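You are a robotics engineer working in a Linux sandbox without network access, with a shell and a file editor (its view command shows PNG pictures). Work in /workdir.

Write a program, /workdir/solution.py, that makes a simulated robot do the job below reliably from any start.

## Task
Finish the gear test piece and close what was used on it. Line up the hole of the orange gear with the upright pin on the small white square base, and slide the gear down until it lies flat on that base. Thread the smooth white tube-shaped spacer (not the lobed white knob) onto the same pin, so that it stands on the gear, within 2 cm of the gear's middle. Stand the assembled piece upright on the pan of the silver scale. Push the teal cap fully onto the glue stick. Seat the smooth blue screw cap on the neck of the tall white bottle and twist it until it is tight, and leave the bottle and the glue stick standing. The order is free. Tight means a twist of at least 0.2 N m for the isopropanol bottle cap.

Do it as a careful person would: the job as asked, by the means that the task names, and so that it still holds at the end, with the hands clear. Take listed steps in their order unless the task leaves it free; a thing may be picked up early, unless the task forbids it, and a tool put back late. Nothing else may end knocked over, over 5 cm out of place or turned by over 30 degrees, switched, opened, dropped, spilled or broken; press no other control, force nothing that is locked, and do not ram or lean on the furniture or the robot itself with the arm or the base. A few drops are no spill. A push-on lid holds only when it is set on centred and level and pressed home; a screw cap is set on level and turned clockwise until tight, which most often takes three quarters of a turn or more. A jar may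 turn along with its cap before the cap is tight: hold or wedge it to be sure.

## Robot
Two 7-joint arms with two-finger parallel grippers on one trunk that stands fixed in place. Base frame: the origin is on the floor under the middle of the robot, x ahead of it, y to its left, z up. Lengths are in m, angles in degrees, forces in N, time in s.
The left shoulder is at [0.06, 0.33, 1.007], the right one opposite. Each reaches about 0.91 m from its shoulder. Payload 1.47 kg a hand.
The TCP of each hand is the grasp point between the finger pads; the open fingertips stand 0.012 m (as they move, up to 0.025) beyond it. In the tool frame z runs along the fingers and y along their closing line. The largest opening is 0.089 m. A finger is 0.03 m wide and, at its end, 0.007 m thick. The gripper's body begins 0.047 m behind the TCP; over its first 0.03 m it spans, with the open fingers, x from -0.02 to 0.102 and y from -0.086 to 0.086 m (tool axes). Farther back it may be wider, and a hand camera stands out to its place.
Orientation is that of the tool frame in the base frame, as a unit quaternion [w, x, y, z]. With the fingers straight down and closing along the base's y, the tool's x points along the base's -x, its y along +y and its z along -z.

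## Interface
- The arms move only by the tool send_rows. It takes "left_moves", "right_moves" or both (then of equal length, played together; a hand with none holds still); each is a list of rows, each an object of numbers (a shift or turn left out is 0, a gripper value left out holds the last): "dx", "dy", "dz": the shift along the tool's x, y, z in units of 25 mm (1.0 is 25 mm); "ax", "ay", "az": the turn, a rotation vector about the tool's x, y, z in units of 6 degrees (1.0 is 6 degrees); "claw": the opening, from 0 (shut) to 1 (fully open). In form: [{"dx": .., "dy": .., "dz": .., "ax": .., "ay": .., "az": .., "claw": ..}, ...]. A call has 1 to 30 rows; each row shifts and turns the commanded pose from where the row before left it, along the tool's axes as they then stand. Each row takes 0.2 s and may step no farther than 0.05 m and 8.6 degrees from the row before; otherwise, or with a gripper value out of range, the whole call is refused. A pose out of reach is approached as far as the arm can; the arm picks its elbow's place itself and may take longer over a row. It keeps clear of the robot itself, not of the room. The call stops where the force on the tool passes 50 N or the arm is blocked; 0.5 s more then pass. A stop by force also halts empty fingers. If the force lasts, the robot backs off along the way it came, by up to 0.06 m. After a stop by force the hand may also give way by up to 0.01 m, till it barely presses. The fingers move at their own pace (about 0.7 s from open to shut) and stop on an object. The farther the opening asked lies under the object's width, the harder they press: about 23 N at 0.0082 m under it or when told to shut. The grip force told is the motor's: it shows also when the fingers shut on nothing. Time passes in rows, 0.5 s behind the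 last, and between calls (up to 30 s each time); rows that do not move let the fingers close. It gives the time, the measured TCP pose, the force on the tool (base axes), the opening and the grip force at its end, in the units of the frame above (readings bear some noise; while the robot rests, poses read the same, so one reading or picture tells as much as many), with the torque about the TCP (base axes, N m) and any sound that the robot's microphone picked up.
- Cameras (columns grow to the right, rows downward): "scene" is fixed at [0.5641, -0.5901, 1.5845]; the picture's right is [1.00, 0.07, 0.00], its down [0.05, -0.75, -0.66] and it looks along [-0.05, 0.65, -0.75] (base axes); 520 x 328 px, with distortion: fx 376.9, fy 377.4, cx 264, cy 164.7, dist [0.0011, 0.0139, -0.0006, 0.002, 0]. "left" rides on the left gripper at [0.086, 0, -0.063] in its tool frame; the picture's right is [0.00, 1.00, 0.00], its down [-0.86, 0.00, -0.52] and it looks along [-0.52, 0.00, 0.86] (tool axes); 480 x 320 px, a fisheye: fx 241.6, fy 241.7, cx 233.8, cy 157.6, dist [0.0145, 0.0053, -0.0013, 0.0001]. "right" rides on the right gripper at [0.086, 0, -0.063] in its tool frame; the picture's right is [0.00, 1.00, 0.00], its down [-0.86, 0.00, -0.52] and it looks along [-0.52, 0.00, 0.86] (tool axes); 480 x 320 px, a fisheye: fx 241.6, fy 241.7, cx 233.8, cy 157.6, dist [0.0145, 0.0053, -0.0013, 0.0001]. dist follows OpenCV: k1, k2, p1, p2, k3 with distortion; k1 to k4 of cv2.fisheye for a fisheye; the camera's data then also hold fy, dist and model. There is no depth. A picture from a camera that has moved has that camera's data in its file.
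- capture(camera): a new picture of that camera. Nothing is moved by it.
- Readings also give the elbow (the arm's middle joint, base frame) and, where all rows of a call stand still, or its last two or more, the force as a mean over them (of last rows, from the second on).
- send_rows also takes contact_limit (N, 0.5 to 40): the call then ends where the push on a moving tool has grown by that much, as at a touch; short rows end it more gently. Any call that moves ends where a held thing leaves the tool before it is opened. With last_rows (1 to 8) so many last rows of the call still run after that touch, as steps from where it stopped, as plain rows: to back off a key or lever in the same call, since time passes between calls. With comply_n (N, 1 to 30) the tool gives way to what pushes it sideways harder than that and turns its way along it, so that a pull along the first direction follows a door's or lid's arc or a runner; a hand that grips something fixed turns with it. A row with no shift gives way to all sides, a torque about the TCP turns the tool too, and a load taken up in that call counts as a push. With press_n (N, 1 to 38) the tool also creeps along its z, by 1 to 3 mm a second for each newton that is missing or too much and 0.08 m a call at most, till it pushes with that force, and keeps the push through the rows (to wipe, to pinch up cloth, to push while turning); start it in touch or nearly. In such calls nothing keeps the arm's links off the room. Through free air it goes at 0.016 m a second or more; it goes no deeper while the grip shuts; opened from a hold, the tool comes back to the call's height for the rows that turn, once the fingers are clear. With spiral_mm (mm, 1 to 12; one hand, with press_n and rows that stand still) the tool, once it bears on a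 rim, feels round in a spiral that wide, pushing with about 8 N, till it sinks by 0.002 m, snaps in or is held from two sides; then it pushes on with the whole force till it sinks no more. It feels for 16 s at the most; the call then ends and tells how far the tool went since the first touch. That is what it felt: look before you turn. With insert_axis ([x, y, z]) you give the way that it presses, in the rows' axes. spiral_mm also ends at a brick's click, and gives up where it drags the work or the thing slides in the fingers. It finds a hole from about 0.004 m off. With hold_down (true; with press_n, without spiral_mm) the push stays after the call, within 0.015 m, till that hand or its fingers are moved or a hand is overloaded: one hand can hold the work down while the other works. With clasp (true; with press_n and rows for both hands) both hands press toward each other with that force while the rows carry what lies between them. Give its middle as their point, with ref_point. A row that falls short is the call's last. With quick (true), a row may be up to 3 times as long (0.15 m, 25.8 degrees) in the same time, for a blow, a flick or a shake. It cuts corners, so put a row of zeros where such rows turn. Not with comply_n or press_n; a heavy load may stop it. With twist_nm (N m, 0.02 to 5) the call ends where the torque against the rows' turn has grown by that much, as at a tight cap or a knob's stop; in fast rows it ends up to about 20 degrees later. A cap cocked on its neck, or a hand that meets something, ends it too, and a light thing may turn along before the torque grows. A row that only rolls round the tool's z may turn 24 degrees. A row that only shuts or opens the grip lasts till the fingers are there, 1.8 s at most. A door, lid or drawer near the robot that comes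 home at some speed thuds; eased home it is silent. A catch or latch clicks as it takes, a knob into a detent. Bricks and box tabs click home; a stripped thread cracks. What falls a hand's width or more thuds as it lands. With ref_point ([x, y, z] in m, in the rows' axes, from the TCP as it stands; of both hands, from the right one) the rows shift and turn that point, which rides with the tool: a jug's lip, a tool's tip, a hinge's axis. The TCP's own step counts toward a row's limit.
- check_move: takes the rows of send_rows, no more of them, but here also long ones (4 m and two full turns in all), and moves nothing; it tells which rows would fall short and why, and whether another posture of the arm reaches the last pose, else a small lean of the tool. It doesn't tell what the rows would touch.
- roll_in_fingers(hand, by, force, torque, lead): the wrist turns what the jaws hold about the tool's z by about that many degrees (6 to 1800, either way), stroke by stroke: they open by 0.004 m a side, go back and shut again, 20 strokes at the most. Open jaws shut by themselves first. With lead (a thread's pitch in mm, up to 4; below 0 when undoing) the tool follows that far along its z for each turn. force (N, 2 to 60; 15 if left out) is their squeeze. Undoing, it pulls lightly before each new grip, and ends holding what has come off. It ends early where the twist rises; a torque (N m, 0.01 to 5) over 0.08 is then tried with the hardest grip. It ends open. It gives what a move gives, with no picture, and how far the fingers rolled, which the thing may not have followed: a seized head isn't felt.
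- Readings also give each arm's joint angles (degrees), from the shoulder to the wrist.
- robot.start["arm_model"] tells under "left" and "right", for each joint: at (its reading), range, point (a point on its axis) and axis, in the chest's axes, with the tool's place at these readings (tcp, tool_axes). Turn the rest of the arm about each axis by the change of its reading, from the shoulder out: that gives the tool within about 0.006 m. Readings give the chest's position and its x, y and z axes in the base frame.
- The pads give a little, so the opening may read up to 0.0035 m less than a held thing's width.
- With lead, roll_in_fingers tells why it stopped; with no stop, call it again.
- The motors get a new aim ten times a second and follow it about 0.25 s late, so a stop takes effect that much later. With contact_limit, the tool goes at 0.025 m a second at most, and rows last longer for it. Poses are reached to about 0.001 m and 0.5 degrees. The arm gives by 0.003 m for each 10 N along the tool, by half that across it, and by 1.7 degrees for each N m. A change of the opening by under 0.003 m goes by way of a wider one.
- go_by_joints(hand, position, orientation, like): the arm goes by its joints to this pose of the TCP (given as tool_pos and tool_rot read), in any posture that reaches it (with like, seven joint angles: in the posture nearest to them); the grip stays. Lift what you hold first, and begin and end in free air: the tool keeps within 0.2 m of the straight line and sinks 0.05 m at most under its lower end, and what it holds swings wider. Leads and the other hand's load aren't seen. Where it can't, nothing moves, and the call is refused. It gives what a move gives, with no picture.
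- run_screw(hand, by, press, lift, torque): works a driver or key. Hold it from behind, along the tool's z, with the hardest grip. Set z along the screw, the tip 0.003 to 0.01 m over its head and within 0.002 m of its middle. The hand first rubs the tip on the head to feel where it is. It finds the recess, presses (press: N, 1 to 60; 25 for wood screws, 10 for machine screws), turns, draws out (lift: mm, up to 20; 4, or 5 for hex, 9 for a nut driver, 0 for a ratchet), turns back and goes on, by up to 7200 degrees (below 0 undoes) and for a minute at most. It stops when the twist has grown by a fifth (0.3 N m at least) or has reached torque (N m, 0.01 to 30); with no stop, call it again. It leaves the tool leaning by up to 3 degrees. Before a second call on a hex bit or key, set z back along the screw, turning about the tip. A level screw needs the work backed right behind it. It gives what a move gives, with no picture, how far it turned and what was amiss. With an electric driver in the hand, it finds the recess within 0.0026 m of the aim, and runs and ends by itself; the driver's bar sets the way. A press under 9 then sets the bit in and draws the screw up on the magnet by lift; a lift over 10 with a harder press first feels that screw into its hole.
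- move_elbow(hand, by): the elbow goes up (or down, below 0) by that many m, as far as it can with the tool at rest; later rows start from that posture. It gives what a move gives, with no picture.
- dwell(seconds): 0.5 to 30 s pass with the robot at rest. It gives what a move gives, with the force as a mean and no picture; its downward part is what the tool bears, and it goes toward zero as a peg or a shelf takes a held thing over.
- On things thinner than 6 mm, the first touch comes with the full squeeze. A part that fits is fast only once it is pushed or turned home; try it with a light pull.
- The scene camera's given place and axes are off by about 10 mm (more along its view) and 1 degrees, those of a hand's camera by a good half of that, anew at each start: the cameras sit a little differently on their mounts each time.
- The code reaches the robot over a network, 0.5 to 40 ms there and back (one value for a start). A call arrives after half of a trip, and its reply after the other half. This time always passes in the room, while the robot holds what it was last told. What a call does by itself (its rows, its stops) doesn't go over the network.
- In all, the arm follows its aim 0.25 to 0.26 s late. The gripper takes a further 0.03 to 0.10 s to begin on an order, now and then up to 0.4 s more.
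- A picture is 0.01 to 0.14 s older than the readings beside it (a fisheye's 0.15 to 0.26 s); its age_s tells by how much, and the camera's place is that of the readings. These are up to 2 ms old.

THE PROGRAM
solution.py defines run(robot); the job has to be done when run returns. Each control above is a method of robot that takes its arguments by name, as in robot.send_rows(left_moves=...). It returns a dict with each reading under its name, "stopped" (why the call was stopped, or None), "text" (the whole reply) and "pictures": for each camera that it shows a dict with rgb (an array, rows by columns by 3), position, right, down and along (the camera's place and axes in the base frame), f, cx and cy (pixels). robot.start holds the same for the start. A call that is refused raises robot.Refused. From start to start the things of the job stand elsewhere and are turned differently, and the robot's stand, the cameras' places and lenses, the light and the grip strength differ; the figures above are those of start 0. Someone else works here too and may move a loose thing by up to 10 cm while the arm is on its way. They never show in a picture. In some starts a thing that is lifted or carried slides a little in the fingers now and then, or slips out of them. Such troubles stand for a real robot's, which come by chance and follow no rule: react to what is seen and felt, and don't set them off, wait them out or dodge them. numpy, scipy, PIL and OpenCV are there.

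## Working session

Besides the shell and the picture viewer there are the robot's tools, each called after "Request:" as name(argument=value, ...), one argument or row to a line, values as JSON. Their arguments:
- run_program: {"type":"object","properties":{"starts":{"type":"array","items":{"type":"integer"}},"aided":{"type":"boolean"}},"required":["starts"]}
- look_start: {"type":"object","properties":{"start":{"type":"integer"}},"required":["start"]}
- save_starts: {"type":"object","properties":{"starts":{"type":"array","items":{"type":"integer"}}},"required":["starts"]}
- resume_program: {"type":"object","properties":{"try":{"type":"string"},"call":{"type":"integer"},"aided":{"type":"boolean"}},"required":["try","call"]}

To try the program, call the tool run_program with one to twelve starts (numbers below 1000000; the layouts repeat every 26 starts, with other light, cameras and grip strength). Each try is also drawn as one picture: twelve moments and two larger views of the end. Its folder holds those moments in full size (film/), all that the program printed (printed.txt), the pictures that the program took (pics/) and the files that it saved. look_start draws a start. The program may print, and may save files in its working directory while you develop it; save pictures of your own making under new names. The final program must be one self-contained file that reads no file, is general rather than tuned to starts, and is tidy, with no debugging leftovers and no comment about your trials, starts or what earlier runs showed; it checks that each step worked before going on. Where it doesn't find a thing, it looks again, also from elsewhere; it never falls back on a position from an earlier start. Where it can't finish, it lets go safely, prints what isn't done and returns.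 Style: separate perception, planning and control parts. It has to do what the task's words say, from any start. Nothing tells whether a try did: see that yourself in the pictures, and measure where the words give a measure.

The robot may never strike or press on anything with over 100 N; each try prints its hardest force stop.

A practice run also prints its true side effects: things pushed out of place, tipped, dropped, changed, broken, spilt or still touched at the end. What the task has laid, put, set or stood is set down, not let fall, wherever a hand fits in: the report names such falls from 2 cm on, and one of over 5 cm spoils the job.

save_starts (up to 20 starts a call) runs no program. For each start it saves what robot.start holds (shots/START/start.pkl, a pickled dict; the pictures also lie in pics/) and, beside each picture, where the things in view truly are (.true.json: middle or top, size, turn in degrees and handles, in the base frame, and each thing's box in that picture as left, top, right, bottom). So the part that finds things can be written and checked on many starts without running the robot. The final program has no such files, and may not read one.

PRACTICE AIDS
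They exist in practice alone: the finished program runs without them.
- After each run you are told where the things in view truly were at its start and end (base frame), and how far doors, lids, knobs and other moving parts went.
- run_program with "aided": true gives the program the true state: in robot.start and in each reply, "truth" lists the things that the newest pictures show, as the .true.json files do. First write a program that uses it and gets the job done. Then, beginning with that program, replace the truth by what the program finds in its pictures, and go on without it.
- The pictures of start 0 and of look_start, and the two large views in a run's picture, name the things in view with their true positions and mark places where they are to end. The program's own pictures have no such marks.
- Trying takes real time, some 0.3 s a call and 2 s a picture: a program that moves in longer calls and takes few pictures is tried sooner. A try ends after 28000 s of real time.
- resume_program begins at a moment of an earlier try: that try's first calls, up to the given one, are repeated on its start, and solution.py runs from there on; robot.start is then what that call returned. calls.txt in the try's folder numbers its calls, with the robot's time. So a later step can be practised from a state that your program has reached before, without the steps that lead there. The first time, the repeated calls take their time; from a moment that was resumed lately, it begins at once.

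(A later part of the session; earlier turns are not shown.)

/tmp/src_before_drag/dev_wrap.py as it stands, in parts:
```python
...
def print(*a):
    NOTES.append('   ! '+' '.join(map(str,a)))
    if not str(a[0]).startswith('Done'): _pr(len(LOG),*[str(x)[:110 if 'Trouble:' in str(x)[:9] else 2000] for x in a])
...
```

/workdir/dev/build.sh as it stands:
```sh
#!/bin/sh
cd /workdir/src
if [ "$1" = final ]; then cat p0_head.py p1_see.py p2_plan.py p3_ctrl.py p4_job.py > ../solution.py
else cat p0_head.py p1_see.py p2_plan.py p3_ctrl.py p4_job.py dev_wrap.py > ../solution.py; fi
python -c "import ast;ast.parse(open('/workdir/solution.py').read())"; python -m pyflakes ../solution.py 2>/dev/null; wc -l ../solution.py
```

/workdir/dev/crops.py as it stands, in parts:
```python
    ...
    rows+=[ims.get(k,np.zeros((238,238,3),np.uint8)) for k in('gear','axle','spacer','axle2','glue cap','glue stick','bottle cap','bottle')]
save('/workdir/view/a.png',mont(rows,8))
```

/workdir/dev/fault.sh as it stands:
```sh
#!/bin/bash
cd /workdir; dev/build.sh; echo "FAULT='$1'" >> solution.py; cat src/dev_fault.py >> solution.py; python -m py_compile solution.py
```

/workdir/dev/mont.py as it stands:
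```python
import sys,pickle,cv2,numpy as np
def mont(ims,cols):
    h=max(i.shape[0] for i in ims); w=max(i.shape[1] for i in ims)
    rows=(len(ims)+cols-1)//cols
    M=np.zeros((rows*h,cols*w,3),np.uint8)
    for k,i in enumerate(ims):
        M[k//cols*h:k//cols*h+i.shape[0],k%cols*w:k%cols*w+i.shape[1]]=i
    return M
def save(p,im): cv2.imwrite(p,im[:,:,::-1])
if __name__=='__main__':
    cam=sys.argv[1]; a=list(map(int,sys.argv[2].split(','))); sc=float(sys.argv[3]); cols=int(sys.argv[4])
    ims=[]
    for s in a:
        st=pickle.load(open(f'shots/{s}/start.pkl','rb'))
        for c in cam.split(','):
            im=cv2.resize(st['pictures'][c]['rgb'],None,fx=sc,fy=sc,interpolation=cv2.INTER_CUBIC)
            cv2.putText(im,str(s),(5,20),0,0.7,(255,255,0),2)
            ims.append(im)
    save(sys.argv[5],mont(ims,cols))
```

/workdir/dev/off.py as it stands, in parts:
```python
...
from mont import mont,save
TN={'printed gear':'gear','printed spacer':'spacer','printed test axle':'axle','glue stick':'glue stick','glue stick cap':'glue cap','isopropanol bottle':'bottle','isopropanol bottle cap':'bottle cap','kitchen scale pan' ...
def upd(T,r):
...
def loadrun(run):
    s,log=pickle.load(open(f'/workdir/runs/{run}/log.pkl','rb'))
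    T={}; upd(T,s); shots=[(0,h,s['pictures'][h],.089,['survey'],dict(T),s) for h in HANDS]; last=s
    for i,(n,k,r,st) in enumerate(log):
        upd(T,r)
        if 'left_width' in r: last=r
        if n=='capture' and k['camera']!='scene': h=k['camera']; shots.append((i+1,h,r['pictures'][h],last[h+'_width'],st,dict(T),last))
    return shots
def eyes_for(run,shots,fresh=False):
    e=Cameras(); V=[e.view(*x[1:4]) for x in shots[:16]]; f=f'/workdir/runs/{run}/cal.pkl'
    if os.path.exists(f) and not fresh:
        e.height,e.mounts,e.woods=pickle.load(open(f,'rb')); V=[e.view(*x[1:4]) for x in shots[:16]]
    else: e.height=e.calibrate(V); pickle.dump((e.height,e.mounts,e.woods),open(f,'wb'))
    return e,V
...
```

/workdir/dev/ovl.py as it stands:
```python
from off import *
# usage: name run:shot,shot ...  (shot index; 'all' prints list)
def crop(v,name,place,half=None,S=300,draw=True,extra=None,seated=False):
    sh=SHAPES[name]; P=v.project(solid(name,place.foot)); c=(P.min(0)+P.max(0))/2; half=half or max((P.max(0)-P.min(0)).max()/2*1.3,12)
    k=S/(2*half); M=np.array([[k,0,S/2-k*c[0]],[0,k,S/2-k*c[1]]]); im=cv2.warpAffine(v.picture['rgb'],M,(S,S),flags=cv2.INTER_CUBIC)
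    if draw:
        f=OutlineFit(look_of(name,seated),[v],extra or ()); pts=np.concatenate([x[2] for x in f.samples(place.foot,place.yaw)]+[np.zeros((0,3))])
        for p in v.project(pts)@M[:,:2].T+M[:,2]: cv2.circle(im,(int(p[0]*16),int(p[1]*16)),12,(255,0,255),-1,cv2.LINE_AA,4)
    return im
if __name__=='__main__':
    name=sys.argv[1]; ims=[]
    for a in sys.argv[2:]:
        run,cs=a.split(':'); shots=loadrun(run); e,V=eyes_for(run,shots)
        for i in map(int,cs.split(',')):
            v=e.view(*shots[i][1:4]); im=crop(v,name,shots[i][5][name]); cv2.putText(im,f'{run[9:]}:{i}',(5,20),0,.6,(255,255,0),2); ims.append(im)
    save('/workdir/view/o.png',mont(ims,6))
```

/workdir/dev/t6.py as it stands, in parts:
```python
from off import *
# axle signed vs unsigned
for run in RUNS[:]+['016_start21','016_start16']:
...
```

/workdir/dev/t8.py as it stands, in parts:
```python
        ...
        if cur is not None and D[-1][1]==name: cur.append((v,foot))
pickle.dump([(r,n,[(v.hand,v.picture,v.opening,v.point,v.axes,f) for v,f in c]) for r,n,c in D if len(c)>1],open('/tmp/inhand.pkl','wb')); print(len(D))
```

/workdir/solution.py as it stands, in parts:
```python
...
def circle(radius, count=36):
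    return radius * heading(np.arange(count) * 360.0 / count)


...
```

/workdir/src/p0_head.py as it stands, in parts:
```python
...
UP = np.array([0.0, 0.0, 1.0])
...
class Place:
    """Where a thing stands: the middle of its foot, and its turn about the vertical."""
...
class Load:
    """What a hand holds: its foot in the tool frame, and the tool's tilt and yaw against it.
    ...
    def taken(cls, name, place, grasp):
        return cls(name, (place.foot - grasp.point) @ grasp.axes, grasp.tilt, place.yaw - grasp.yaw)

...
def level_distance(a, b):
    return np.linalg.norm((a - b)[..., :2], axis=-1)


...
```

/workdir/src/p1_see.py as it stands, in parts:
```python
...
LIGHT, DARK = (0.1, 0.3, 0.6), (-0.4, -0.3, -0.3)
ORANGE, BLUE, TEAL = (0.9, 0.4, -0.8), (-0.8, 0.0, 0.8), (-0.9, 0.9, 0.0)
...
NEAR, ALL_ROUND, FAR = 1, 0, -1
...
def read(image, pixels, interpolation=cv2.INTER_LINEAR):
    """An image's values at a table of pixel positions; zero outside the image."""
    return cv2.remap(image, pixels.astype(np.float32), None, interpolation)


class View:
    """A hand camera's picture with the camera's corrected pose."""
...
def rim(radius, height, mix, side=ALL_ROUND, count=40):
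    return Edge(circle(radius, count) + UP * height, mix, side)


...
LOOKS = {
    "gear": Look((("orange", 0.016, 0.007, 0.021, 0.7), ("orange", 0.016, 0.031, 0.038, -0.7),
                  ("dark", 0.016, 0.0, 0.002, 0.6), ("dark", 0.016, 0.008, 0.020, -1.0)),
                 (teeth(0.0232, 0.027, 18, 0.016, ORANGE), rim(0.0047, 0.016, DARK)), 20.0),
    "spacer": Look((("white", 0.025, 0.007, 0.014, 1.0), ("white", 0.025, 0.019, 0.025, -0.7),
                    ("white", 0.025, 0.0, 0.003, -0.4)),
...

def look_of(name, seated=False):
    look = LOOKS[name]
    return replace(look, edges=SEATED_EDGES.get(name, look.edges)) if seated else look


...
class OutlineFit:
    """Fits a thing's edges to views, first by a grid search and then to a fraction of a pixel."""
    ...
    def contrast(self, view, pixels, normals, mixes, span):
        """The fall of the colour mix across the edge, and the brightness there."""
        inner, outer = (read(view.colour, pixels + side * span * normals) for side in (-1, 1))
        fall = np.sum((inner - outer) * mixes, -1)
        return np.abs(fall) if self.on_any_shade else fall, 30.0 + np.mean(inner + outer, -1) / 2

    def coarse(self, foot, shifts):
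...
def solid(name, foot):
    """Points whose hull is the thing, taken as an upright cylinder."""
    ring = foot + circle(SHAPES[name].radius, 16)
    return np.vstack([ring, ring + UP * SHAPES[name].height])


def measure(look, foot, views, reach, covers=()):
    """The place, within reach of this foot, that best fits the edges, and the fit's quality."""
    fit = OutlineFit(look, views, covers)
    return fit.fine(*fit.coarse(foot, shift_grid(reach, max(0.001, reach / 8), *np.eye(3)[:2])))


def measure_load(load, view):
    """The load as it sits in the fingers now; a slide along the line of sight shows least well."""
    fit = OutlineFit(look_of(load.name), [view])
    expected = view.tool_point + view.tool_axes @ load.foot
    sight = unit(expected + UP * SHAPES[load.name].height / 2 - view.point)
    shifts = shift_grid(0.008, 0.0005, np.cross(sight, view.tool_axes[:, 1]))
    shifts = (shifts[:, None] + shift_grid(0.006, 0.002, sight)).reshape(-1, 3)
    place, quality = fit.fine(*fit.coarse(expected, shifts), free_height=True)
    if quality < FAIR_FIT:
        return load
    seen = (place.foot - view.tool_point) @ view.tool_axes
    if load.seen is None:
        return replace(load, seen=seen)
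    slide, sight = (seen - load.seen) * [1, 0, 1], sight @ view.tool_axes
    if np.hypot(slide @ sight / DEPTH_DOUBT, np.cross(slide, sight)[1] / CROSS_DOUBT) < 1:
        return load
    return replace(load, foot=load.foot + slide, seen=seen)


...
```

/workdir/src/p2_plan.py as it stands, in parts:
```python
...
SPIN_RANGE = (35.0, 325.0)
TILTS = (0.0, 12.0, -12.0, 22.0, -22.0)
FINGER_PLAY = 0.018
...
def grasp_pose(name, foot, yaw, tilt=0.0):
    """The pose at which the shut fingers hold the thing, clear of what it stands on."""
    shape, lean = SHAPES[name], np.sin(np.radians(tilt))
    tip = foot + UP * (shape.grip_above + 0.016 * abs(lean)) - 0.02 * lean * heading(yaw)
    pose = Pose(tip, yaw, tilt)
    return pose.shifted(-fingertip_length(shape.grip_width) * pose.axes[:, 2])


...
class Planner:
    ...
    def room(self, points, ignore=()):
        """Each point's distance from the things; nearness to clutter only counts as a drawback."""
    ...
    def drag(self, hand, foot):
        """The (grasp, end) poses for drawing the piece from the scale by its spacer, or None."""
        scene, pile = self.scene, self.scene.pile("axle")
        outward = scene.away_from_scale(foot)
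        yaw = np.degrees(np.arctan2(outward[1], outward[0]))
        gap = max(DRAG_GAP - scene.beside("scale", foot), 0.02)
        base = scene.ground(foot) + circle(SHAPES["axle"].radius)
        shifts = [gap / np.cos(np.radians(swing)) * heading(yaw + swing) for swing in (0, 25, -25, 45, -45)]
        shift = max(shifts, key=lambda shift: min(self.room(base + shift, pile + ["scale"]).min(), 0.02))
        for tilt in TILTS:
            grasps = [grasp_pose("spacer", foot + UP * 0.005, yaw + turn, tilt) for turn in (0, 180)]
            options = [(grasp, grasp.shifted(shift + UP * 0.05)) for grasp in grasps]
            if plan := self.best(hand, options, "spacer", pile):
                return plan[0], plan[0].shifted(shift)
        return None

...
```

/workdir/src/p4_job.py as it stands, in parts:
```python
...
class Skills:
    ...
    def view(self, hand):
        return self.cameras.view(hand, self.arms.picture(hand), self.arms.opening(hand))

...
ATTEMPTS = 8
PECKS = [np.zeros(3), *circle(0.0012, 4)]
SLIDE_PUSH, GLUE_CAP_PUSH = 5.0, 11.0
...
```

```bash
cd /workdir && python - <<'E'
def sub(f,a,b,n=1):
    s=open(f).read(); assert s.count(a)>=1,(f,a); open(f,'w').write(s.replace(a,b,n))
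f='src/p2_plan.py'
sub(f,'TILTS = (0.0, 12.0, -12.0, 22.0, -22.0)','TILTS = (0.0, 12.0, -12.0, 22.0, -22.0, 32.0, -32.0)')
sub(f,'''        shift = max(shifts, key=lambda shift: min(self.room(base + shift, pile + ["scale"]).min(), 0.02))
        for tilt in TILTS:
            grasps = [grasp_pose("spacer", foot + UP * 0.005, yaw + turn, tilt) for turn in (0, 180)]
''','''        rooms = [min(self.room(base + shift, pile + ["scale"]).min(), 0.02) for shift in shifts]
        shift = shifts[np.argmax(rooms - 0.02 * np.array(shifts)[:, 0])]
        for skew, tilt in product((0, 30, -30), TILTS):
            grasps = [grasp_pose("spacer", foot + UP * 0.005, yaw + skew + turn, tilt)
                      for turn in (0, 180)]
''')
E
cat > dev/t11.py <<'E'
from off import *
D=pickle.load(open('/tmp/inhand.pkl','rb'))
def mk(x):
    h,pic,o,p,a,f=x; v=View(h,pic,o); v.point,v.axes=p,a; return v,f
def trial(name,show=False):
    out=[]
    for run,n,c in D:
        if n!=name: continue
        vs=[mk(x) for x in c]; f0=vs[0][1]; nominal=Load.taken(n,Place(UP),grasp_pose(n,UP,0.))
        load=replace(nominal,foot=f0*[1,0,1]); s0=measure_load(load,vs[0][0]).seen
        for v,f in vs[1:]:
            s=measure_load(replace(load,foot=f*[1,0,1] if False else load.foot),v).seen
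            if s is None or s0 is None: out.append([np.nan]*4); continue
            out.append(np.r_[((s-s0)-(f-f0))[[0,2]],(f-f0)[[0,2]]]*1e3)
    o=np.array(out); ok=~np.isnan(o[:,0]); e=o[ok]; still=np.hypot(e[:,2],e[:,3])<1.6
    raw=e[still,:2]+e[still,2:]
    print(name,len(o),'miss',(~ok).sum(),'still raw rms',np.sqrt((raw**2).mean(0)),'max',np.abs(raw).max(0),'mean',raw.mean(0),'| slid',(~still).sum(),'err rms',np.sqrt((e[~still,:2]**2).mean(0)))
if __name__=='__main__':
    for n in('gear','spacer','glue cap','bottle cap'): trial(n)
E
cd dev; ls -la /tmp/inhand.pkl; time OMP_NUM_THREADS=1 python t11.py
```

```text
-rw-r--r-- 1 agent agent 174456455 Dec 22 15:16 /tmp/inhand.pkl
gear 64 miss 0 still raw rms [0.35 0.28] max [1.04 0.83] mean [ 0.08 -0.1 ] | slid 2 err rms [1.63 0.63]
spacer 56 miss 0 still raw rms [1.02 0.79] max [2.53 2.  ] mean [-0.19  0.08] | slid 2 err rms [2.14 0.14]
glue cap 64 miss 0 still raw rms [0.38 0.38] max [1.2  1.17] mean [-0.14  0.08] | slid 3 err rms [0.73 0.2 ]
bottle cap 68 miss 0 still raw rms [0.4  0.51] max [1.36 1.65] mean [-0.14  0.11] | slid 9 err rms [0.42 0.51]
real	0m7.872s
user	0m7.219s
sys	0m0.605s
```

```bash
cd /workdir/dev; cat > t12.py <<'E'
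from t11 import *
import off
from ovl import crop
top,hole=LOOKS['spacer'].edges
foot=rim(0.015,0.0,LIGHT,NEAR)
L=LOOKS['spacer']
for lab,es,u in (('base',(top,hole),False),('unsigned',(top,hole),True),('top',(top,),False),('top u',(top,),True),('top+foot',(top,foot),False),('top+foot u',(top,foot),True),('all',(top,hole,foot),False),('all u',(top,hole,foot),True)):
    LOOKS['spacer']=replace(L,edges=es,on_any_shade=u); print(lab,end=' '); trial('spacer')
ims=[]
for run,n,c in [d for d in D if d[1]=='spacer'][:24:4]:
    for x in c[:3]:
        v,f=mk(x); ims.append(crop(v,n,Place(v.tool_point+v.tool_axes@f),S=200,draw=False))
save('/workdir/view/a.png',mont(ims,6))
E
OMP_NUM_THREADS=1 python t12.py
```

```text
base spacer 56 miss 0 still raw rms [1.02 0.79] max [2.53 2.  ] mean [-0.19  0.08] | slid 2 err rms [2.14 0.14]
unsigned spacer 56 miss 0 still raw rms [1.36 1.1 ] max [4.42 3.64] mean [-0.4   0.31] | slid 2 err rms [2.1  0.12]
top spacer 56 miss 7 still raw rms [3.13 2.8 ] max [10.06  9.84] mean [ 1.04 -1.  ] | slid 2 err rms [4.34 1.66]
top u spacer 56 miss 0 still raw rms [2.5 1.7] max [10.49  5.98] mean [-0.86  0.17] | slid 2 err rms [2.85 0.57]
top+foot spacer 56 miss 17 still raw rms [2.57 2.37] max [7.42 7.04] mean [ 1.6 -1.2] | slid 1 err rms [0.97 1.17]
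top+foot u spacer 56 miss 1 still raw rms [0.8  0.83] max [3.09 2.52] mean [ 0.18 -0.11] | slid 2 err rms [1.05 0.8 ]
all spacer 56 miss 0 still raw rms [1.38 1.17] max [3.28 2.96] mean [ 1.   -0.85] | slid 2 err rms [0.34 1.46]
all u spacer 56 miss 0 still raw rms [0.5  0.45] max [1.76 1.21] mean [ 0.14 -0.14] | slid 2 err rms [0.99 0.85]
```

View /workdir/view/a.png

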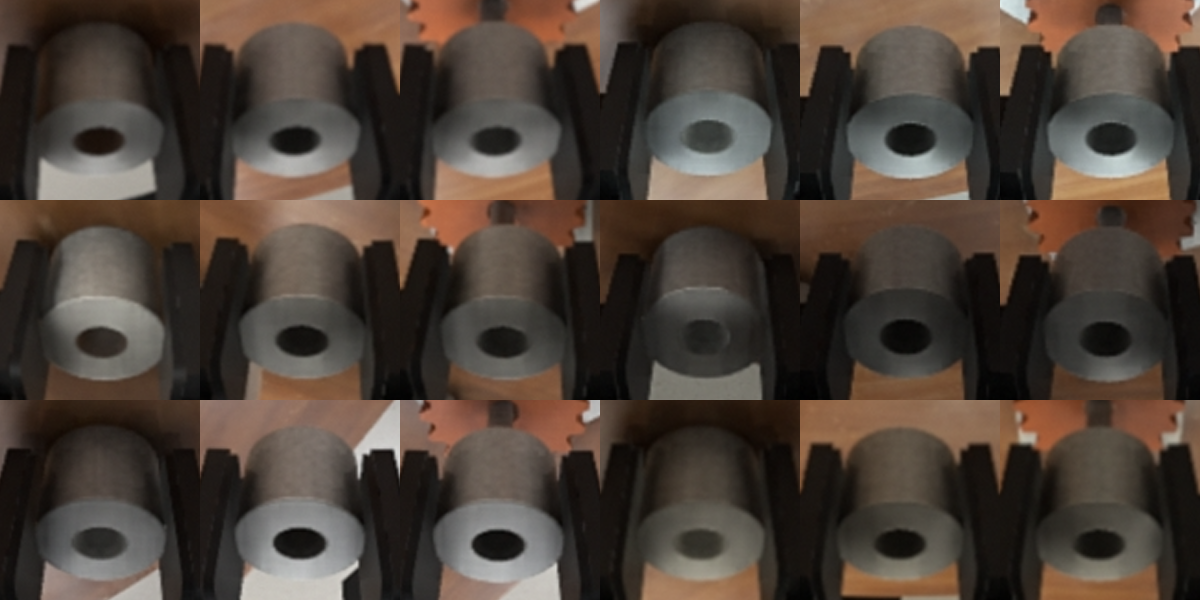

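```bash
cd /workdir/dev; cat > t12.py <<'E'
from t11 import *
top,hole=LOOKS['spacer'].edges
L=LOOKS['spacer']
for m in (LIGHT,BLUE,(-0.5,0,1.)):
    LOOKS['spacer']=replace(L,edges=(top,hole,rim(0.015,0.0,m,NEAR)),on_any_shade=True); print(m,end=' '); trial('spacer')
def contrast(self, view, pixels, normals, mixes, span):
    inner, outer = (read(view.colour, pixels + side * span * normals) for side in (-1, 1))
    return np.linalg.norm(inner-outer,axis=-1)*.7, 30.0 + np.mean(inner + outer, -1) / 2
OutlineFit.contrast=contrast; print('norm')
for n in('gear','spacer','glue cap','bottle cap'): trial(n)
E
OMP_NUM_THREADS=1 python t12.py
```

```text
(0.1, 0.3, 0.6) spacer 56 miss 0 still raw rms [0.5  0.45] max [1.76 1.21] mean [ 0.14 -0.14] | slid 2 err rms [0.99 0.85]
(-0.8, 0.0, 0.8) spacer 56 miss 0 still raw rms [0.59 0.49] max [1.37 1.47] mean [-0.44  0.33] | slid 2 err rms [2.04 0.13]
(-0.5, 0, 1.0) spacer 56 miss 0 still raw rms [0.61 0.51] max [2.86 2.05] mean [ 0.18 -0.17] | slid 2 err rms [1.04 0.87]
norm
gear 64 miss 0 still raw rms [0.28 0.22] max [0.75 0.62] mean [-0.04  0.02] | slid 2 err rms [1.85 0.85]
spacer 56 miss 0 still raw rms [0.44 0.39] max [0.96 0.8 ] mean [-0.04  0.03] | slid 2 err rms [1.67 0.26]
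glue cap 64 miss 0 still raw rms [0.44 0.51] max [1.26 1.24] mean [ 0.16 -0.27] | slid 3 err rms [0.68 0.54]
bottle cap 68 miss 0 still raw rms [0.59 0.68] max [2.45 2.26] mean [ 0.31 -0.41] | slid 9 err rms [0.51 0.78]
```

```bash
cd /workdir/dev; cat > t13.py <<'E'
from off import *
runs=[os.path.basename(r) for r in sorted(glob.glob('/workdir/runs/018_*')+glob.glob('/workdir/runs/020_*'))]
C=[]
for run in runs:
    shots=loadrun(run); e,V=eyes_for(run,shots)
    for s in shots[16:]:
        if 'finish_piece' in s[4] and s[4][-3] in('observe','expect') and 'axle' in s[5]:
            v=e.view(*s[1:4]); T=s[5]; a=T['axle']
            if level_distance(v.tool_point,a.foot)<.06 and a.foot[2]<.762 and run!='020_start206':
                cov=[solid(p,T[p].foot) for p in('gear','spacer') if p in T and level_distance(T[p].foot,a.foot)<.07]
                C.append((v,Place(np.r_[a.foot[:2],e.height],a.yaw),cov))
def go(lab):
    R=[]
    for v,a,cov in C:
        p,q=measure(LOOKS['axle'],a.foot+[.002,-.002,0],[v],.008,cov); R.append([*(p.foot-a.foot)[:2]*1e3,(p.yaw-a.yaw+45)%90-45,q])
    R=np.array(R); print(lab,len(R),'rms',np.sqrt((R[:,:3]**2).mean(0)),'max',np.abs(R[:,:3]).max(0),'q',np.percentile(R[:,3],[0,5,50]))
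    Q=[measure(LOOKS['axle'],a.foot+[.05,-.03,0],[v],.008,[])[1] for v,a,cov in C]; print('  false q',np.percentile(Q,[50,95,100]))
go('abs')
def contrast(self, view, pixels, normals, mixes, span):
    inner, outer = (read(view.colour, pixels + side * span * normals) for side in (-1, 1))
    return np.linalg.norm(inner-outer,axis=-1)*.6, 30.0 + np.mean(inner + outer, -1) / 2
OutlineFit.contrast=contrast; go('norm')
E
OMP_NUM_THREADS=1 python t13.py
```

```text
abs 154 rms [0.86 0.89 0.34] max [1.93 2.17 0.79] q [0.72 0.87 1.  ]
  false q [0.19 0.45 0.49]
norm 154 rms [0.86 0.88 0.34] max [1.93 2.16 0.78] q [0.71 0.87 1.  ]
  false q [0.19 0.45 0.49]
```

```bash
cd /workdir && python - <<'E'
def sub(f,a,b,n=1):
    s=open(f).read(); assert s.count(a)>=1,(f,a); open(f,'w').write(s.replace(a,b,n))
f='src/p1_see.py'
sub(f,'''        fall = np.sum((inner - outer) * mixes, -1)
        return np.abs(fall) if self.on_any_shade else fall, 30.0 + np.mean(inner + outer, -1) / 2
''','''        brightness = 30.0 + np.mean(inner + outer, -1) / 2
        if self.on_any_shade:
            return 0.6 * np.linalg.norm(inner - outer, axis=-1), brightness
        return np.sum((inner - outer) * mixes, -1), brightness
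''')
sub(f,'''def look_of(name, seated=False):''','''# In the fingers' shadow the spacer is now lighter, now darker than what lies behind it.
HELD_LOOKS = {
    "spacer": replace(LOOKS["spacer"], on_any_shade=True,
                      edges=(*LOOKS["spacer"].edges, rim(0.015, 0.0, LIGHT, NEAR))),
}


def look_of(name, seated=False):''')
sub(f,'''}


# In the fingers''','''}

# In the fingers''')
sub(f,'OutlineFit(look_of(load.name), [view])','OutlineFit(HELD_LOOKS.get(load.name, LOOKS[load.name]), [view])')
sub('src/p4_job.py','PECKS = [np.zeros(3), *circle(0.0012, 4)]','PECKS = [np.zeros(3), *circle(0.0012, 4), *circle(0.0021, 8)[1::2], *circle(0.0025, 4)]')
E
cd dev; OMP_NUM_THREADS=1 python t11.py; cd ..; dev/fault.sh axle; cat >> solution.py <<'E'
TILTS=(32.,-32.,22.,12.,0.); _done.append(1)
E
```

```text
gear 64 miss 0 still raw rms [0.35 0.28] max [1.04 0.83] mean [ 0.08 -0.1 ] | slid 2 err rms [1.63 0.63]
spacer 56 miss 0 still raw rms [0.43 0.38] max [0.96 0.75] mean [-0.06  0.05] | slid 2 err rms [1.69 0.26]
glue cap 64 miss 0 still raw rms [0.38 0.38] max [1.2  1.17] mean [-0.14  0.08] | slid 3 err rms [0.73 0.2 ]
bottle cap 68 miss 0 still raw rms [0.4  0.51] max [1.36 1.65] mean [-0.14  0.11] | slid 9 err rms [0.42 0.51]
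1727 ../solution.py
```

Request:
run_program(
  starts=[212,217,218],
  aided=true,
)

```text
start 212: the program ran to its end; ended at 181 s after 136 calls; force stops 0; side effects: none; picture: runs/022_start212/film.png
truly, at the start (base frame, m): printed gear middle [0.586, 0.338, 0.768], turned 48.0 degrees; test axle foot top [0.608, 0.24, 0.767], turned 79.0 degrees; printed spacer middle [0.453, -0.016, 0.772], turned -115.0 degrees; printed test axle middle [0.608, 0.24, 0.782], turned 79.0 degrees; kitchen scale pan top [0.808, -0.15, 0.778], turned -90.0 degrees; glue stick middle [0.421, 0.057, 0.803], turned 123.0 degrees; isopropanol bottle middle [0.584, -0.008, 0.851], turned 64.0 degrees; glue stick cap middle [0.5, 0.23, 0.774], turned -90.0 degrees; isopropanol bottle cap middle [0.55, -0.25, 0.768], turned -90.0 degrees
truly, at the end (base frame, m): printed gear middle [0.789, -0.149, 0.794], turned -42.0 degrees; test axle foot top [0.789, -0.149, 0.785], turned 10.0 degrees; printed spacer middle [0.788, -0.15, 0.814], turned -124.0 degrees; printed test axle middle [0.789, -0.149, 0.8], turned 10.0 degrees; kitchen scale pan top [0.808, -0.15, 0.778], turned -90.0 degrees; glue stick middle [0.421, 0.057, 0.803], turned 123.0 degrees; isopropanol bottle middle [0.584, -0.008, 0.851], turned 64.0 degrees
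truly, parts that move: kitchen scale tare button slides from 0 (shut) to 2 (open) mm: -0 at the start, -0 to -0 on the way, -0 at the end
40 measure gear 1 q 0.02 [579.2 342.  759.9] [-7.72  5.11]

start 217: the program ran to its end; ended at 157 s after 120 calls; force stops 0; side effects: none; picture: runs/022_start217/film.png
truly, at the start (base frame, m): printed gear middle [0.476, 0.055, 0.768], turned 52.0 degrees; test axle foot top [0.577, -0.087, 0.767], turned -180.0 degrees; printed spacer middle [0.444, -0.098, 0.772], turned 84.0 degrees; printed test axle middle [0.577, -0.087, 0.782], turned -180.0 degrees; kitchen scale pan top [0.758, -0.1, 0.778], turned -90.0 degrees; glue stick middle [0.356, 0.316, 0.803], turned 117.0 degrees; isopropanol bottle middle [0.421, -0.222, 0.851], turned 130.0 degrees; isopropanol bottle cap middle [0.5, -0.2, 0.768], turned -90.0 degrees; glue stick cap middle [0.45, 0.28, 0.774], turned -90.0 degrees
truly, at the end (base frame, m): printed gear middle [0.738, -0.099, 0.794], turned 107.0 degrees; test axle foot top [0.738, -0.1, 0.785], turned -160.0 degrees; printed spacer middle [0.737, -0.1, 0.814], turned 164.0 degrees; printed test axle middle [0.738, -0.1, 0.8], turned -160.0 degrees; kitchen scale pan top [0.758, -0.1, 0.778], turned -90.0 degrees; glue stick middle [0.356, 0.316, 0.803], turned 117.0 degrees; isopropanol bottle middle [0.421, -0.222, 0.851], turned 130.0 degrees
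truly, parts that move: kitchen scale tare button slides from 0 (shut) to 2 (open) mm: -0 at the start, -0 to -0 on the way, -0 at the end

start 218: the program ran to its end; ended at 184 s after 145 calls; force stops 0; side effects: none; picture: runs/022_start218/film.png
truly, at the start (base frame, m): printed gear middle [0.466, -0.018, 0.768], turned -25.0 degrees; test axle foot top [0.572, 0.039, 0.767], turned 95.0 degrees; printed spacer middle [0.403, 0.17, 0.772], turned -49.0 degrees; printed test axle middle [0.572, 0.039, 0.782], turned 95.0 degrees; kitchen scale pan top [0.758, -0.1, 0.778], turned -90.0 degrees; glue stick middle [0.528, 0.274, 0.803], turned 171.0 degrees; isopropanol bottle middle [0.495, -0.309, 0.851], turned 74.0 degrees; isopropanol bottle cap middle [0.5, -0.2, 0.768], turned -90.0 degrees; glue stick cap middle [0.45, 0.28, 0.774], turned -90.0 degrees; kitchen scale tare button middle [0.654, -0.155, 0.779], slid to -0.0 (shut 0.0, open 0.002)
truly, at the end (base frame, m): printed gear middle [0.739, -0.1, 0.794], turned -88.0 degrees; test axle foot top [0.739, -0.101, 0.785], turned 60.0 degrees; printed spacer middle [0.739, -0.1, 0.814], turned -92.0 degrees; printed test axle middle [0.739, -0.101, 0.8], turned 60.0 degrees; kitchen scale pan top [0.758, -0.1, 0.778], turned -90.0 degrees; glue stick middle [0.528, 0.274, 0.803], turned 171.0 degrees; isopropanol bottle middle [0.495, -0.309, 0.851], turned 74.0 degrees; glue stick cap middle [0.45, 0.28, 0.774], turned -90.0 degrees
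truly, parts that move: kitchen scale tare button slides from 0 (shut) to 2 (open) mm: -0 at the start, -0 to -0 on the way, -0 at the end
87 Trouble: the move was stopped: stopped in row 17 (left hand): the held thing left the tool; the commanded pose
```

```bash
cd /workdir && sed -i 's/22.0, -22.0, 32.0, -32.0)/22.0, -22.0, 32.0)/' src/p2_plan.py && dev/build.sh
```

```text
1727 ../solution.py
```

Request:
run_program(
  starts=[1001,1002,1003,1004,1005,1006,1007,1008,1009,1010,1011,1012],
  aided=true,
)

```text
start 1001: the program ran to its end; ended at 322 s after 232 calls; force stops 0; side effects: none; picture: runs/023_start1001/film.png
truly, at the start (base frame, m): printed gear middle [0.361, 0.372, 0.768], turned -99.0 degrees; test axle foot top [0.412, 0.011, 0.767], turned -147.0 degrees; printed spacer middle [0.504, 0.091, 0.772], turned -138.0 degrees; printed test axle middle [0.412, 0.011, 0.782], turned -147.0 degrees; kitchen scale pan top [0.758, -0.1, 0.778], turned -90.0 degrees; glue stick middle [0.434, 0.465, 0.803], turned -13.0 degrees; isopropanol bottle middle [0.582, -0.308, 0.851], turned 96.0 degrees; glue stick cap middle [0.45, 0.28, 0.774], turned -90.0 degrees; isopropanol bottle cap middle [0.5, -0.2, 0.768], turned -90.0 degrees; sponge middle [0.65, 0.19, 0.776]; usb stick middle [0.625, 0.34, 0.764], turned -70.0 degrees; kitchen scale tare button middle [0.654, -0.155, 0.779], slid to -0.0 (shut 0.0, open 0.002)
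truly, at the end (base frame, m): printed gear middle [0.739, -0.099, 0.794], turned -156.0 degrees; test axle foot top [0.739, -0.099, 0.785], turned -160.0 degrees; printed spacer middle [0.738, -0.099, 0.814], turned -90.0 degrees; printed test axle middle [0.739, -0.099, 0.8], turned -160.0 degrees; kitchen scale pan top [0.758, -0.1, 0.778], turned -90.0 degrees; glue stick middle [0.434, 0.465, 0.803], turned -13.0 degrees; isopropanol bottle middle [0.583, -0.309, 0.851], turned 79.0 degrees; glue stick cap middle [0.434, 0.465, 0.842], turned -59.0 degrees; isopropanol bottle cap middle [0.583, -0.309, 0.939], turned -20.0 degrees
truly, parts that move: kitchen scale tare button slides from 0 (shut) to 2 (open) mm: -0 at the start, -0 to -0 on the way, -0 at the end; filament dryer key slides from 0 (shut) to 3 (open) mm: -0 at the start, -0 to -0 on the way, -0 at the end

start 1002: the program ran to its end; ended at 359 s after 266 calls; force stops 0; side effects: none; picture: runs/023_start1002/film.png
truly, at the start (base frame, m): printed gear middle [0.546, 0.399, 0.768], turned -155.0 degrees; test axle foot top [0.555, 0.106, 0.767], turned -146.0 degrees; printed spacer middle [0.441, 0.02, 0.772], turned 153.0 degrees; printed test axle middle [0.555, 0.106, 0.782], turned -146.0 degrees; kitchen scale pan top [0.758, -0.05, 0.778], turned -90.0 degrees; glue stick middle [0.424, 0.419, 0.803], turned 65.0 degrees; isopropanol bottle middle [0.37, -0.098, 0.851], turned -2.0 degrees; isopropanol bottle cap middle [0.5, -0.15, 0.768], turned -90.0 degrees; glue stick cap middle [0.45, 0.33, 0.774], turned -90.0 degrees
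truly, at the end (base frame, m): printed gear middle [0.739, -0.05, 0.794], turned 158.0 degrees; test axle foot top [0.739, -0.05, 0.785], turned -160.0 degrees; printed spacer middle [0.737, -0.05, 0.814], turned 136.0 degrees; printed test axle middle [0.739, -0.05, 0.8], turned -160.0 degrees; kitchen scale pan top [0.758, -0.05, 0.778], turned -90.0 degrees; glue stick middle [0.426, 0.419, 0.803], turned 65.0 degrees; isopropanol bottle middle [0.374, -0.1, 0.851], turned -18.0 degrees; glue stick cap middle [0.426, 0.419, 0.842], turned -144.0 degrees
truly, parts that move: kitchen scale tare button slides from 0 (shut) to 2 (open) mm: -0 at the start, -0 to -0 on the way, -0 at the end
40 measure gear 1 q 0.02 [549.  390.3 760.1] [ 3.2  -7.39]
87 Trouble: the move was stopped: stopped in row 14 (left hand): the held thing left the tool; the commanded pose
160 in hand glue cap later [-0.25 -0.17 12.98] true [-1.03 -1.09 13.06]

start 1003: the program ran to its end; ended at 344 s after 258 calls; force stops 0; side effects: none; picture: runs/023_start1003/film.png
truly, at the start (base frame, m): printed gear middle [0.352, 0.137, 0.768], turned 175.0 degrees; test axle foot top [0.5, 0.002, 0.767], turned 51.0 degrees; printed spacer middle [0.526, 0.123, 0.772], turned 110.0 degrees; printed test axle middle [0.5, 0.002, 0.782], turned 51.0 degrees; kitchen scale pan top [0.708, -0.1, 0.778], turned -90.0 degrees; glue stick middle [0.471, 0.218, 0.803], turned -157.0 degrees; isopropanol bottle middle [0.332, -0.16, 0.851], turned 65.0 degrees; isopropanol bottle cap middle [0.45, -0.2, 0.768], turned -90.0 degrees; glue stick cap middle [0.4, 0.28, 0.774], turned -90.0 degrees; kitchen scale tare button middle [0.604, -0.155, 0.779], slid to -0.0 (shut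 0.0, open 0.002); sponge middle [0.6, 0.19, 0.776]; printed knob middle [0.61, -0.23, 0.772], turned 12.0 degrees
truly, at the end (base frame, m): printed gear middle [0.69, -0.101, 0.794], turned 138.0 degrees; test axle foot top [0.69, -0.1, 0.785], turned 20.0 degrees; printed spacer middle [0.691, -0.101, 0.814], turned 49.0 degrees; printed test axle middle [0.69, -0.1, 0.8], turned 20.0 degrees; kitchen scale pan top [0.708, -0.1, 0.778], turned -90.0 degrees; glue stick middle [0.472, 0.217, 0.803], turned -157.0 degrees; isopropanol bottle middle [0.337, -0.159, 0.851], turned 48.0 degrees; isopropanol bottle cap middle [0.337, -0.159, 0.939], turned -97.0 degrees; sanding block middle [0.585, 0.52, 0.775], turned -95.0 degrees
truly, parts that move: kitchen scale tare button slides from 0 (shut) to 2 (open) mm: -0 at the start, -0 to -0 on the way, -0 at the end
111 Trouble: the move was stopped: stopped in row 12 (right hand): the held thing left the tool; the commanded pos
196 in hand bottle cap later [ 0.07 -0.04 -4.34] true [ 0.88 -0.5  -4.25]

start 1004: the program ran to its end; ended at 363 s after 273 calls; force stops 0; side effects: none; picture: runs/023_start1004/film.png
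truly, at the start (base frame, m): printed gear middle [0.521, 0.274, 0.768], turned 30.0 degrees; test axle foot top [0.464, 0.141, 0.767], turned 7.0 degrees; printed spacer middle [0.446, -0.13, 0.772], turned -112.0 degrees; printed test axle middle [0.464, 0.141, 0.782], turned 7.0 degrees; kitchen scale pan top [0.758, -0.05, 0.778], turned -90.0 degrees; glue stick middle [0.438, 0.389, 0.803], turned 107.0 degrees; isopropanol bottle middle [0.442, 0.05, 0.851], turned 105.0 degrees; glue stick cap middle [0.45, 0.33, 0.774], turned -90.0 degrees; isopropanol bottle cap middle [0.5, -0.15, 0.768], turned -90.0 degrees; kitchen scale tare button middle [0.654, -0.105, 0.779], slid to -0.0 (shut 0.0, open 0.002); printed knob middle [0.66, -0.18, 0.772], turned 12.0 degrees; kitchen scale middle [0.74, -0.05, 0.769], turned -90.0 degrees; sponge middle [0.65, 0.24, 0.776]; usb stick middle [0.625, 0.39, 0.764], turned -70.0 degrees
truly, at the end (base frame, m): printed gear middle [0.74, -0.051, 0.794], turned -22.0 degrees; test axle foot top [0.74, -0.049, 0.785], turned 20.0 degrees; printed spacer middle [0.74, -0.049, 0.814], turned -43.0 degrees; printed test axle middle [0.74, -0.049, 0.8], turned 20.0 degrees; kitchen scale pan top [0.758, -0.05, 0.778], turned -90.0 degrees; glue stick middle [0.439, 0.389, 0.803], turned 107.0 degrees; isopropanol bottle middle [0.529, -0.001, 0.851], turned 75.0 degrees; glue stick cap middle [0.439, 0.389, 0.842], turned 0.0 degrees
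truly, parts that move: kitchen scale tare button slides from 0 (shut) to 2 (open) mm: -0 at the start, -0 to -0 on the way, -0 at the end

start 1005: the program ran to its end; ended at 339 s after 242 calls; force stops 0; side effects: none; picture: runs/023_start1005/film.png
truly, at the start (base frame, m): printed gear middle [0.532, 0.328, 0.768], turned 103.0 degrees; test axle foot top [0.462, 0.15, 0.767], turned 178.0 degrees; printed spacer middle [0.369, -0.029, 0.772], turned -120.0 degrees; printed test axle middle [0.462, 0.15, 0.782], turned 178.0 degrees; kitchen scale pan top [0.758, -0.1, 0.778], turned -90.0 degrees; glue stick middle [0.543, 0.024, 0.803], turned -130.0 degrees; isopropanol bottle middle [0.406, -0.249, 0.851], turned -146.0 degrees; glue stick cap middle [0.45, 0.28, 0.774], turned -90.0 degrees; isopropanol bottle cap middle [0.5, -0.2, 0.768], turned -90.0 degrees
truly, at the end (base frame, m): printed gear middle [0.738, -0.101, 0.794], turned -12.0 degrees; test axle foot top [0.739, -0.101, 0.785], turned 110.0 degrees; printed spacer middle [0.738, -0.101, 0.814], turned -177.0 degrees; printed test axle middle [0.739, -0.101, 0.8], turned 110.0 degrees; kitchen scale pan top [0.758, -0.1, 0.778], turned -90.0 degrees; glue stick middle [0.544, 0.023, 0.803], turned -130.0 degrees; isopropanol bottle middle [0.404, -0.253, 0.851], turned -165.0 degrees; isopropanol bottle cap middle [0.404, -0.253, 0.939], turned 108.0 degrees
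truly, parts that move: kitchen scale tare button slides from 0 (shut) to 2 (open) mm: -0 at the start, -0 to -0 on the way, -0 at the end

start 1006: the program ran to its end; ended at 308 s after 228 calls; force stops 0; side effects: none; picture: runs/023_start1006/film.png
truly, at the start (base frame, m): printed gear middle [0.616, -0.031, 0.768], turned -146.0 degrees; test axle foot top [0.632, -0.164, 0.767], turned -176.0 degrees; printed spacer middle [0.459, 0.153, 0.772], turned -39.0 degrees; printed test axle middle [0.632, -0.164, 0.782], turned -176.0 degrees; kitchen scale pan top [0.808, -0.15, 0.778], turned -90.0 degrees; glue stick middle [0.611, 0.316, 0.803], turned 26.0 degrees; isopropanol bottle middle [0.447, -0.075, 0.851], turned 45.0 degrees; glue stick cap middle [0.5, 0.23, 0.774], turned -90.0 degrees; isopropanol bottle cap middle [0.55, -0.25, 0.768], turned -90.0 degrees
truly, at the end (base frame, m): printed gear middle [0.788, -0.152, 0.794], turned -107.0 degrees; test axle foot top [0.789, -0.151, 0.785], turned -170.0 degrees; printed spacer middle [0.789, -0.151, 0.814], turned -84.0 degrees; printed test axle middle [0.789, -0.151, 0.8], turned -170.0 degrees; kitchen scale pan top [0.808, -0.15, 0.778], turned -90.0 degrees; glue stick middle [0.612, 0.315, 0.803], turned 26.0 degrees; isopropanol bottle middle [0.448, -0.075, 0.851], turned 40.0 degrees
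truly, parts that move: kitchen scale tare button slides from 0 (shut) to 2 (open) mm: -0 at the start, -0 to -0 on the way, -0 at the end

start 1007: the program ran to its end; ended at 332 s after 245 calls; force stops 0; side effects: none; picture: runs/023_start1007/film.png
truly, at the start (base frame, m): printed gear middle [0.369, 0.283, 0.768], turned -134.0 degrees; test axle foot top [0.555, 0.054, 0.767], turned -22.0 degrees; printed spacer middle [0.513, -0.033, 0.772], turned 158.0 degrees; printed test axle middle [0.555, 0.054, 0.782], turned -22.0 degrees; kitchen scale pan top [0.758, -0.1, 0.778], turned -90.0 degrees; glue stick middle [0.55, 0.294, 0.803], turned -168.0 degrees; isopropanol bottle middle [0.476, -0.342, 0.851], turned 68.0 degrees; isopropanol bottle cap middle [0.5, -0.2, 0.768], turned -90.0 degrees; glue stick cap middle [0.45, 0.28, 0.774], turned -90.0 degrees; kitchen scale tare button middle [0.654, -0.155, 0.779], slid to -0.0 (shut 0.0, open 0.002); printed knob middle [0.66, -0.23, 0.772], turned 12.0 degrees
truly, at the end (base frame, m): printed gear middle [0.737, -0.1, 0.794], turned 90.0 degrees; test axle foot top [0.738, -0.099, 0.785], turned -70.0 degrees; printed spacer middle [0.738, -0.1, 0.814], turned 100.0 degrees; printed test axle middle [0.738, -0.099, 0.8], turned -70.0 degrees; kitchen scale pan top [0.758, -0.1, 0.778], turned -90.0 degrees; glue stick middle [0.551, 0.293, 0.803], turned -168.0 degrees; isopropanol bottle middle [0.478, -0.344, 0.851], turned 53.0 degrees; isopropanol bottle cap middle [0.478, -0.344, 0.939], turned 3.0 degrees; glue stick cap middle [0.551, 0.293, 0.842], turned -60.0 degrees
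truly, parts that move: kitchen scale tare button slides from 0 (shut) to 2 (open) mm: -0 at the start, -0 to -0 on the way, -0 at the end
40 measure gear 1 q 0.04 [361.9 283.6 760.4] [-6.87  1.44]
174 in hand bottle cap later [-0.03 -0.1  -0.94] true [-0.09 -0.31 -0.74]

start 1008: the program ran to its end; ended at 383 s after 295 calls; force stops 0; side effects: none; picture: runs/023_start1008/film.png
truly, at the start (base frame, m): printed gear middle [0.325, 0.109, 0.768], turned -71.0 degrees; test axle foot top [0.483, 0.3, 0.767], turned -4.0 degrees; printed spacer middle [0.462, 0.167, 0.772], turned 102.0 degrees; printed test axle middle [0.483, 0.3, 0.782], turned -4.0 degrees; kitchen scale pan top [0.708, -0.1, 0.778], turned -90.0 degrees; glue stick middle [0.478, 0.474, 0.803], turned -96.0 degrees; isopropanol bottle middle [0.523, -0.168, 0.851], turned 81.0 degrees; isopropanol bottle cap middle [0.45, -0.2, 0.768], turned -90.0 degrees; glue stick cap middle [0.4, 0.28, 0.774], turned -90.0 degrees; kitchen scale tare button middle [0.604, -0.155, 0.779], slid to -0.0 (shut 0.0, open 0.002); usb stick middle [0.575, 0.34, 0.764], turned -70.0 degrees; printed knob middle [0.61, -0.23, 0.772], turned 12.0 degrees; sponge middle [0.6, 0.19, 0.776]; kitchen scale middle [0.69, -0.1, 0.769], turned -90.0 degrees
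truly, at the end (base frame, m): printed gear middle [0.689, -0.1, 0.794], turned -64.0 degrees; test axle foot top [0.688, -0.1, 0.785], turned -30.0 degrees; printed spacer middle [0.688, -0.102, 0.814], turned 42.0 degrees; printed test axle middle [0.688, -0.1, 0.8], turned -30.0 degrees; kitchen scale pan top [0.708, -0.1, 0.778], turned -90.0 degrees; glue stick middle [0.479, 0.475, 0.803], turned -96.0 degrees; isopropanol bottle middle [0.526, -0.169, 0.851], turned 68.0 degrees; glue stick cap middle [0.479, 0.475, 0.842], turned -60.0 degrees; sanding block middle [0.585, 0.52, 0.775], turned -95.0 degrees
truly, parts that move: kitchen scale tare button slides from 0 (shut) to 2 (open) mm: -0 at the start, -0 to -0 on the way, -0 at the end
111 Trouble: the move was stopped: stopped in row 7 (left hand): the held thing left the tool; the commanded pose

start 1009: the program ran to its end; ended at 393 s after 288 calls; force stops 0; side effects: none; picture: runs/023_start1009/film.png
truly, at the start (base frame, m): printed gear middle [0.484, 0.293, 0.768], turned 81.0 degrees; test axle foot top [0.599, 0.287, 0.767], turned 14.0 degrees; printed spacer middle [0.621, 0.157, 0.772], turned -154.0 degrees; printed test axle middle [0.599, 0.287, 0.782], turned 14.0 degrees; kitchen scale pan top [0.808, -0.15, 0.778], turned -90.0 degrees; glue stick middle [0.626, 0.061, 0.803], turned 91.0 degrees; isopropanol bottle middle [0.584, -0.364, 0.851], turned 103.0 degrees; glue stick cap middle [0.5, 0.23, 0.774], turned -90.0 degrees; isopropanol bottle cap middle [0.55, -0.25, 0.768], turned -90.0 degrees
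truly, at the end (base frame, m): printed gear middle [0.788, -0.149, 0.794], turned 124.0 degrees; test axle foot top [0.789, -0.149, 0.785], turned 10.0 degrees; printed spacer middle [0.788, -0.148, 0.814], turned 174.0 degrees; printed test axle middle [0.789, -0.149, 0.8], turned 10.0 degrees; kitchen scale pan top [0.808, -0.15, 0.778], turned -90.0 degrees; glue stick middle [0.628, 0.06, 0.803], turned 91.0 degrees; isopropanol bottle middle [0.584, -0.364, 0.851], turned 82.0 degrees; isopropanol bottle cap middle [0.584, -0.364, 0.939], turned 17.0 degrees
truly, parts that move: kitchen scale tare button slides from 0 (shut) to 2 (open) mm: -0 at the start, -0 to -0 on the way, -0 at the end; filament dryer key slides from 0 (shut) to 3 (open) mm: -0 at the start, -0 to -0 on the way, -0 at the end
111 Trouble: the fingers did not find the ground beside the axle

start 1010: the program ran to its end; ended at 352 s after 262 calls; force stops 0; side effects: none; picture: runs/023_start1010/film.png
truly, at the start (base frame, m): printed gear middle [0.452, 0.188, 0.768], turned 68.0 degrees; test axle foot top [0.54, 0.051, 0.767], turned 125.0 degrees; printed spacer middle [0.459, 0.003, 0.772], turned 67.0 degrees; printed test axle middle [0.54, 0.051, 0.782], turned 125.0 degrees; kitchen scale pan top [0.708, -0.1, 0.778], turned -90.0 degrees; glue stick middle [0.339, 0.339, 0.803], turned 121.0 degrees; isopropanol bottle middle [0.372, 0.028, 0.851], turned -45.0 degrees; glue stick cap middle [0.4, 0.28, 0.774], turned -90.0 degrees; sponge middle [0.6, 0.19, 0.776]; usb stick middle [0.575, 0.34, 0.764], turned -70.0 degrees; isopropanol bottle cap middle [0.45, -0.2, 0.768], turned -90.0 degrees; peeled brim middle [0.685, 0.235, 0.76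], turned -162.0 degrees
truly, at the end (base frame, m): printed gear middle [0.691, -0.098, 0.794], turned -53.0 degrees; test axle foot top [0.691, -0.099, 0.785], turned 20.0 degrees; printed spacer middle [0.691, -0.098, 0.814], turned 131.0 degrees; printed test axle middle [0.691, -0.099, 0.8], turned 20.0 degrees; kitchen scale pan top [0.708, -0.1, 0.778], turned -90.0 degrees; glue stick middle [0.339, 0.339, 0.803], turned 121.0 degrees; isopropanol bottle middle [0.37, 0.027, 0.851], turned -60.0 degrees; glue stick cap middle [0.339, 0.339, 0.842], turned -51.0 degrees
truly, parts that move: kitchen scale tare button slides from 0 (shut) to 2 (open) mm: -0 at the start, -0 to -0 on the way, -0 at the end
200 in hand bottle cap later [-0.22 -0.06  6.25] true [-0.47 -0.69  6.18]

start 1011: the program ran to its end; ended at 399 s after 307 calls; force stops 0; side effects: none; picture: runs/023_start1011/film.png
truly, at the start (base frame, m): printed gear middle [0.45, 0.057, 0.768], turned 75.0 degrees; test axle foot top [0.556, -0.045, 0.767], turned 68.0 degrees; printed spacer middle [0.406, 0.191, 0.772], turned 102.0 degrees; printed test axle middle [0.556, -0.045, 0.782], turned 68.0 degrees; kitchen scale pan top [0.758, -0.1, 0.778], turned -90.0 degrees; glue stick middle [0.552, 0.18, 0.803], turned 54.0 degrees; isopropanol bottle middle [0.587, -0.303, 0.851], turned 85.0 degrees; isopropanol bottle cap middle [0.5, -0.2, 0.768], turned -90.0 degrees; glue stick cap middle [0.45, 0.28, 0.774], turned -90.0 degrees
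truly, at the end (base frame, m): printed gear middle [0.738, -0.098, 0.794], turned 119.0 degrees; test axle foot top [0.738, -0.097, 0.785], turned 110.0 degrees; printed spacer middle [0.739, -0.097, 0.814], turned 134.0 degrees; printed test axle middle [0.738, -0.097, 0.8], turned 110.0 degrees; kitchen scale pan top [0.758, -0.1, 0.778], turned -90.0 degrees; glue stick middle [0.555, 0.178, 0.803], turned 55.0 degrees; isopropanol bottle middle [0.589, -0.303, 0.851], turned 56.0 degrees; isopropanol bottle cap middle [0.589, -0.303, 0.939], turned -35.0 degrees
truly, parts that move: kitchen scale tare button slides from 0 (shut) to 2 (open) mm: -0 at the start, -0 to -0 on the way, -0 at the end; filament dryer key slides from 0 (shut) to 3 (open) mm: -0 at the start, -0 to -0 on the way, -0 at the end

start 1012: the program ran to its end; ended at 364 s after 272 calls; force stops 0; side effects: none; picture: runs/023_start1012/film.png
truly, at the start (base frame, m): printed gear middle [0.415, 0.16, 0.768], turned -82.0 degrees; test axle foot top [0.576, 0.025, 0.767], turned 33.0 degrees; printed spacer middle [0.478, 0.14, 0.772], turned -41.0 degrees; printed test axle middle [0.576, 0.025, 0.782], turned 33.0 degrees; kitchen scale pan top [0.758, -0.15, 0.778], turned -90.0 degrees; glue stick middle [0.527, 0.128, 0.803], turned -164.0 degrees; isopropanol bottle middle [0.48, -0.064, 0.851], turned -7.0 degrees; glue stick cap middle [0.45, 0.23, 0.774], turned -90.0 degrees; sponge middle [0.65, 0.14, 0.776]; usb stick middle [0.625, 0.29, 0.764], turned -70.0 degrees; peeled brim middle [0.735, 0.185, 0.76], turned -162.0 degrees; isopropanol bottle cap middle [0.5, -0.25, 0.768], turned -90.0 degrees
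truly, at the end (base frame, m): printed gear middle [0.74, -0.15, 0.794], turned -124.0 degrees; test axle foot top [0.74, -0.149, 0.785], turned 100.0 degrees; printed spacer middle [0.74, -0.15, 0.814], turned 131.0 degrees; printed test axle middle [0.74, -0.149, 0.8], turned 100.0 degrees; kitchen scale pan top [0.758, -0.15, 0.778], turned -90.0 degrees; glue stick middle [0.528, 0.127, 0.803], turned -164.0 degrees; isopropanol bottle middle [0.481, -0.065, 0.851], turned -17.0 degrees
truly, parts that move: kitchen scale tare button slides from 0 (shut) to 2 (open) mm: -0 at the start, -0 to -0 on the way, -0 at the end
106 Trouble: the move was stopped: stopped in row 7 (right hand): the held thing left the tool; the commanded pose
183 in hand bottle cap later [-0.55  0.06 -1.59] true [-0.02  0.3  -1.31]
```

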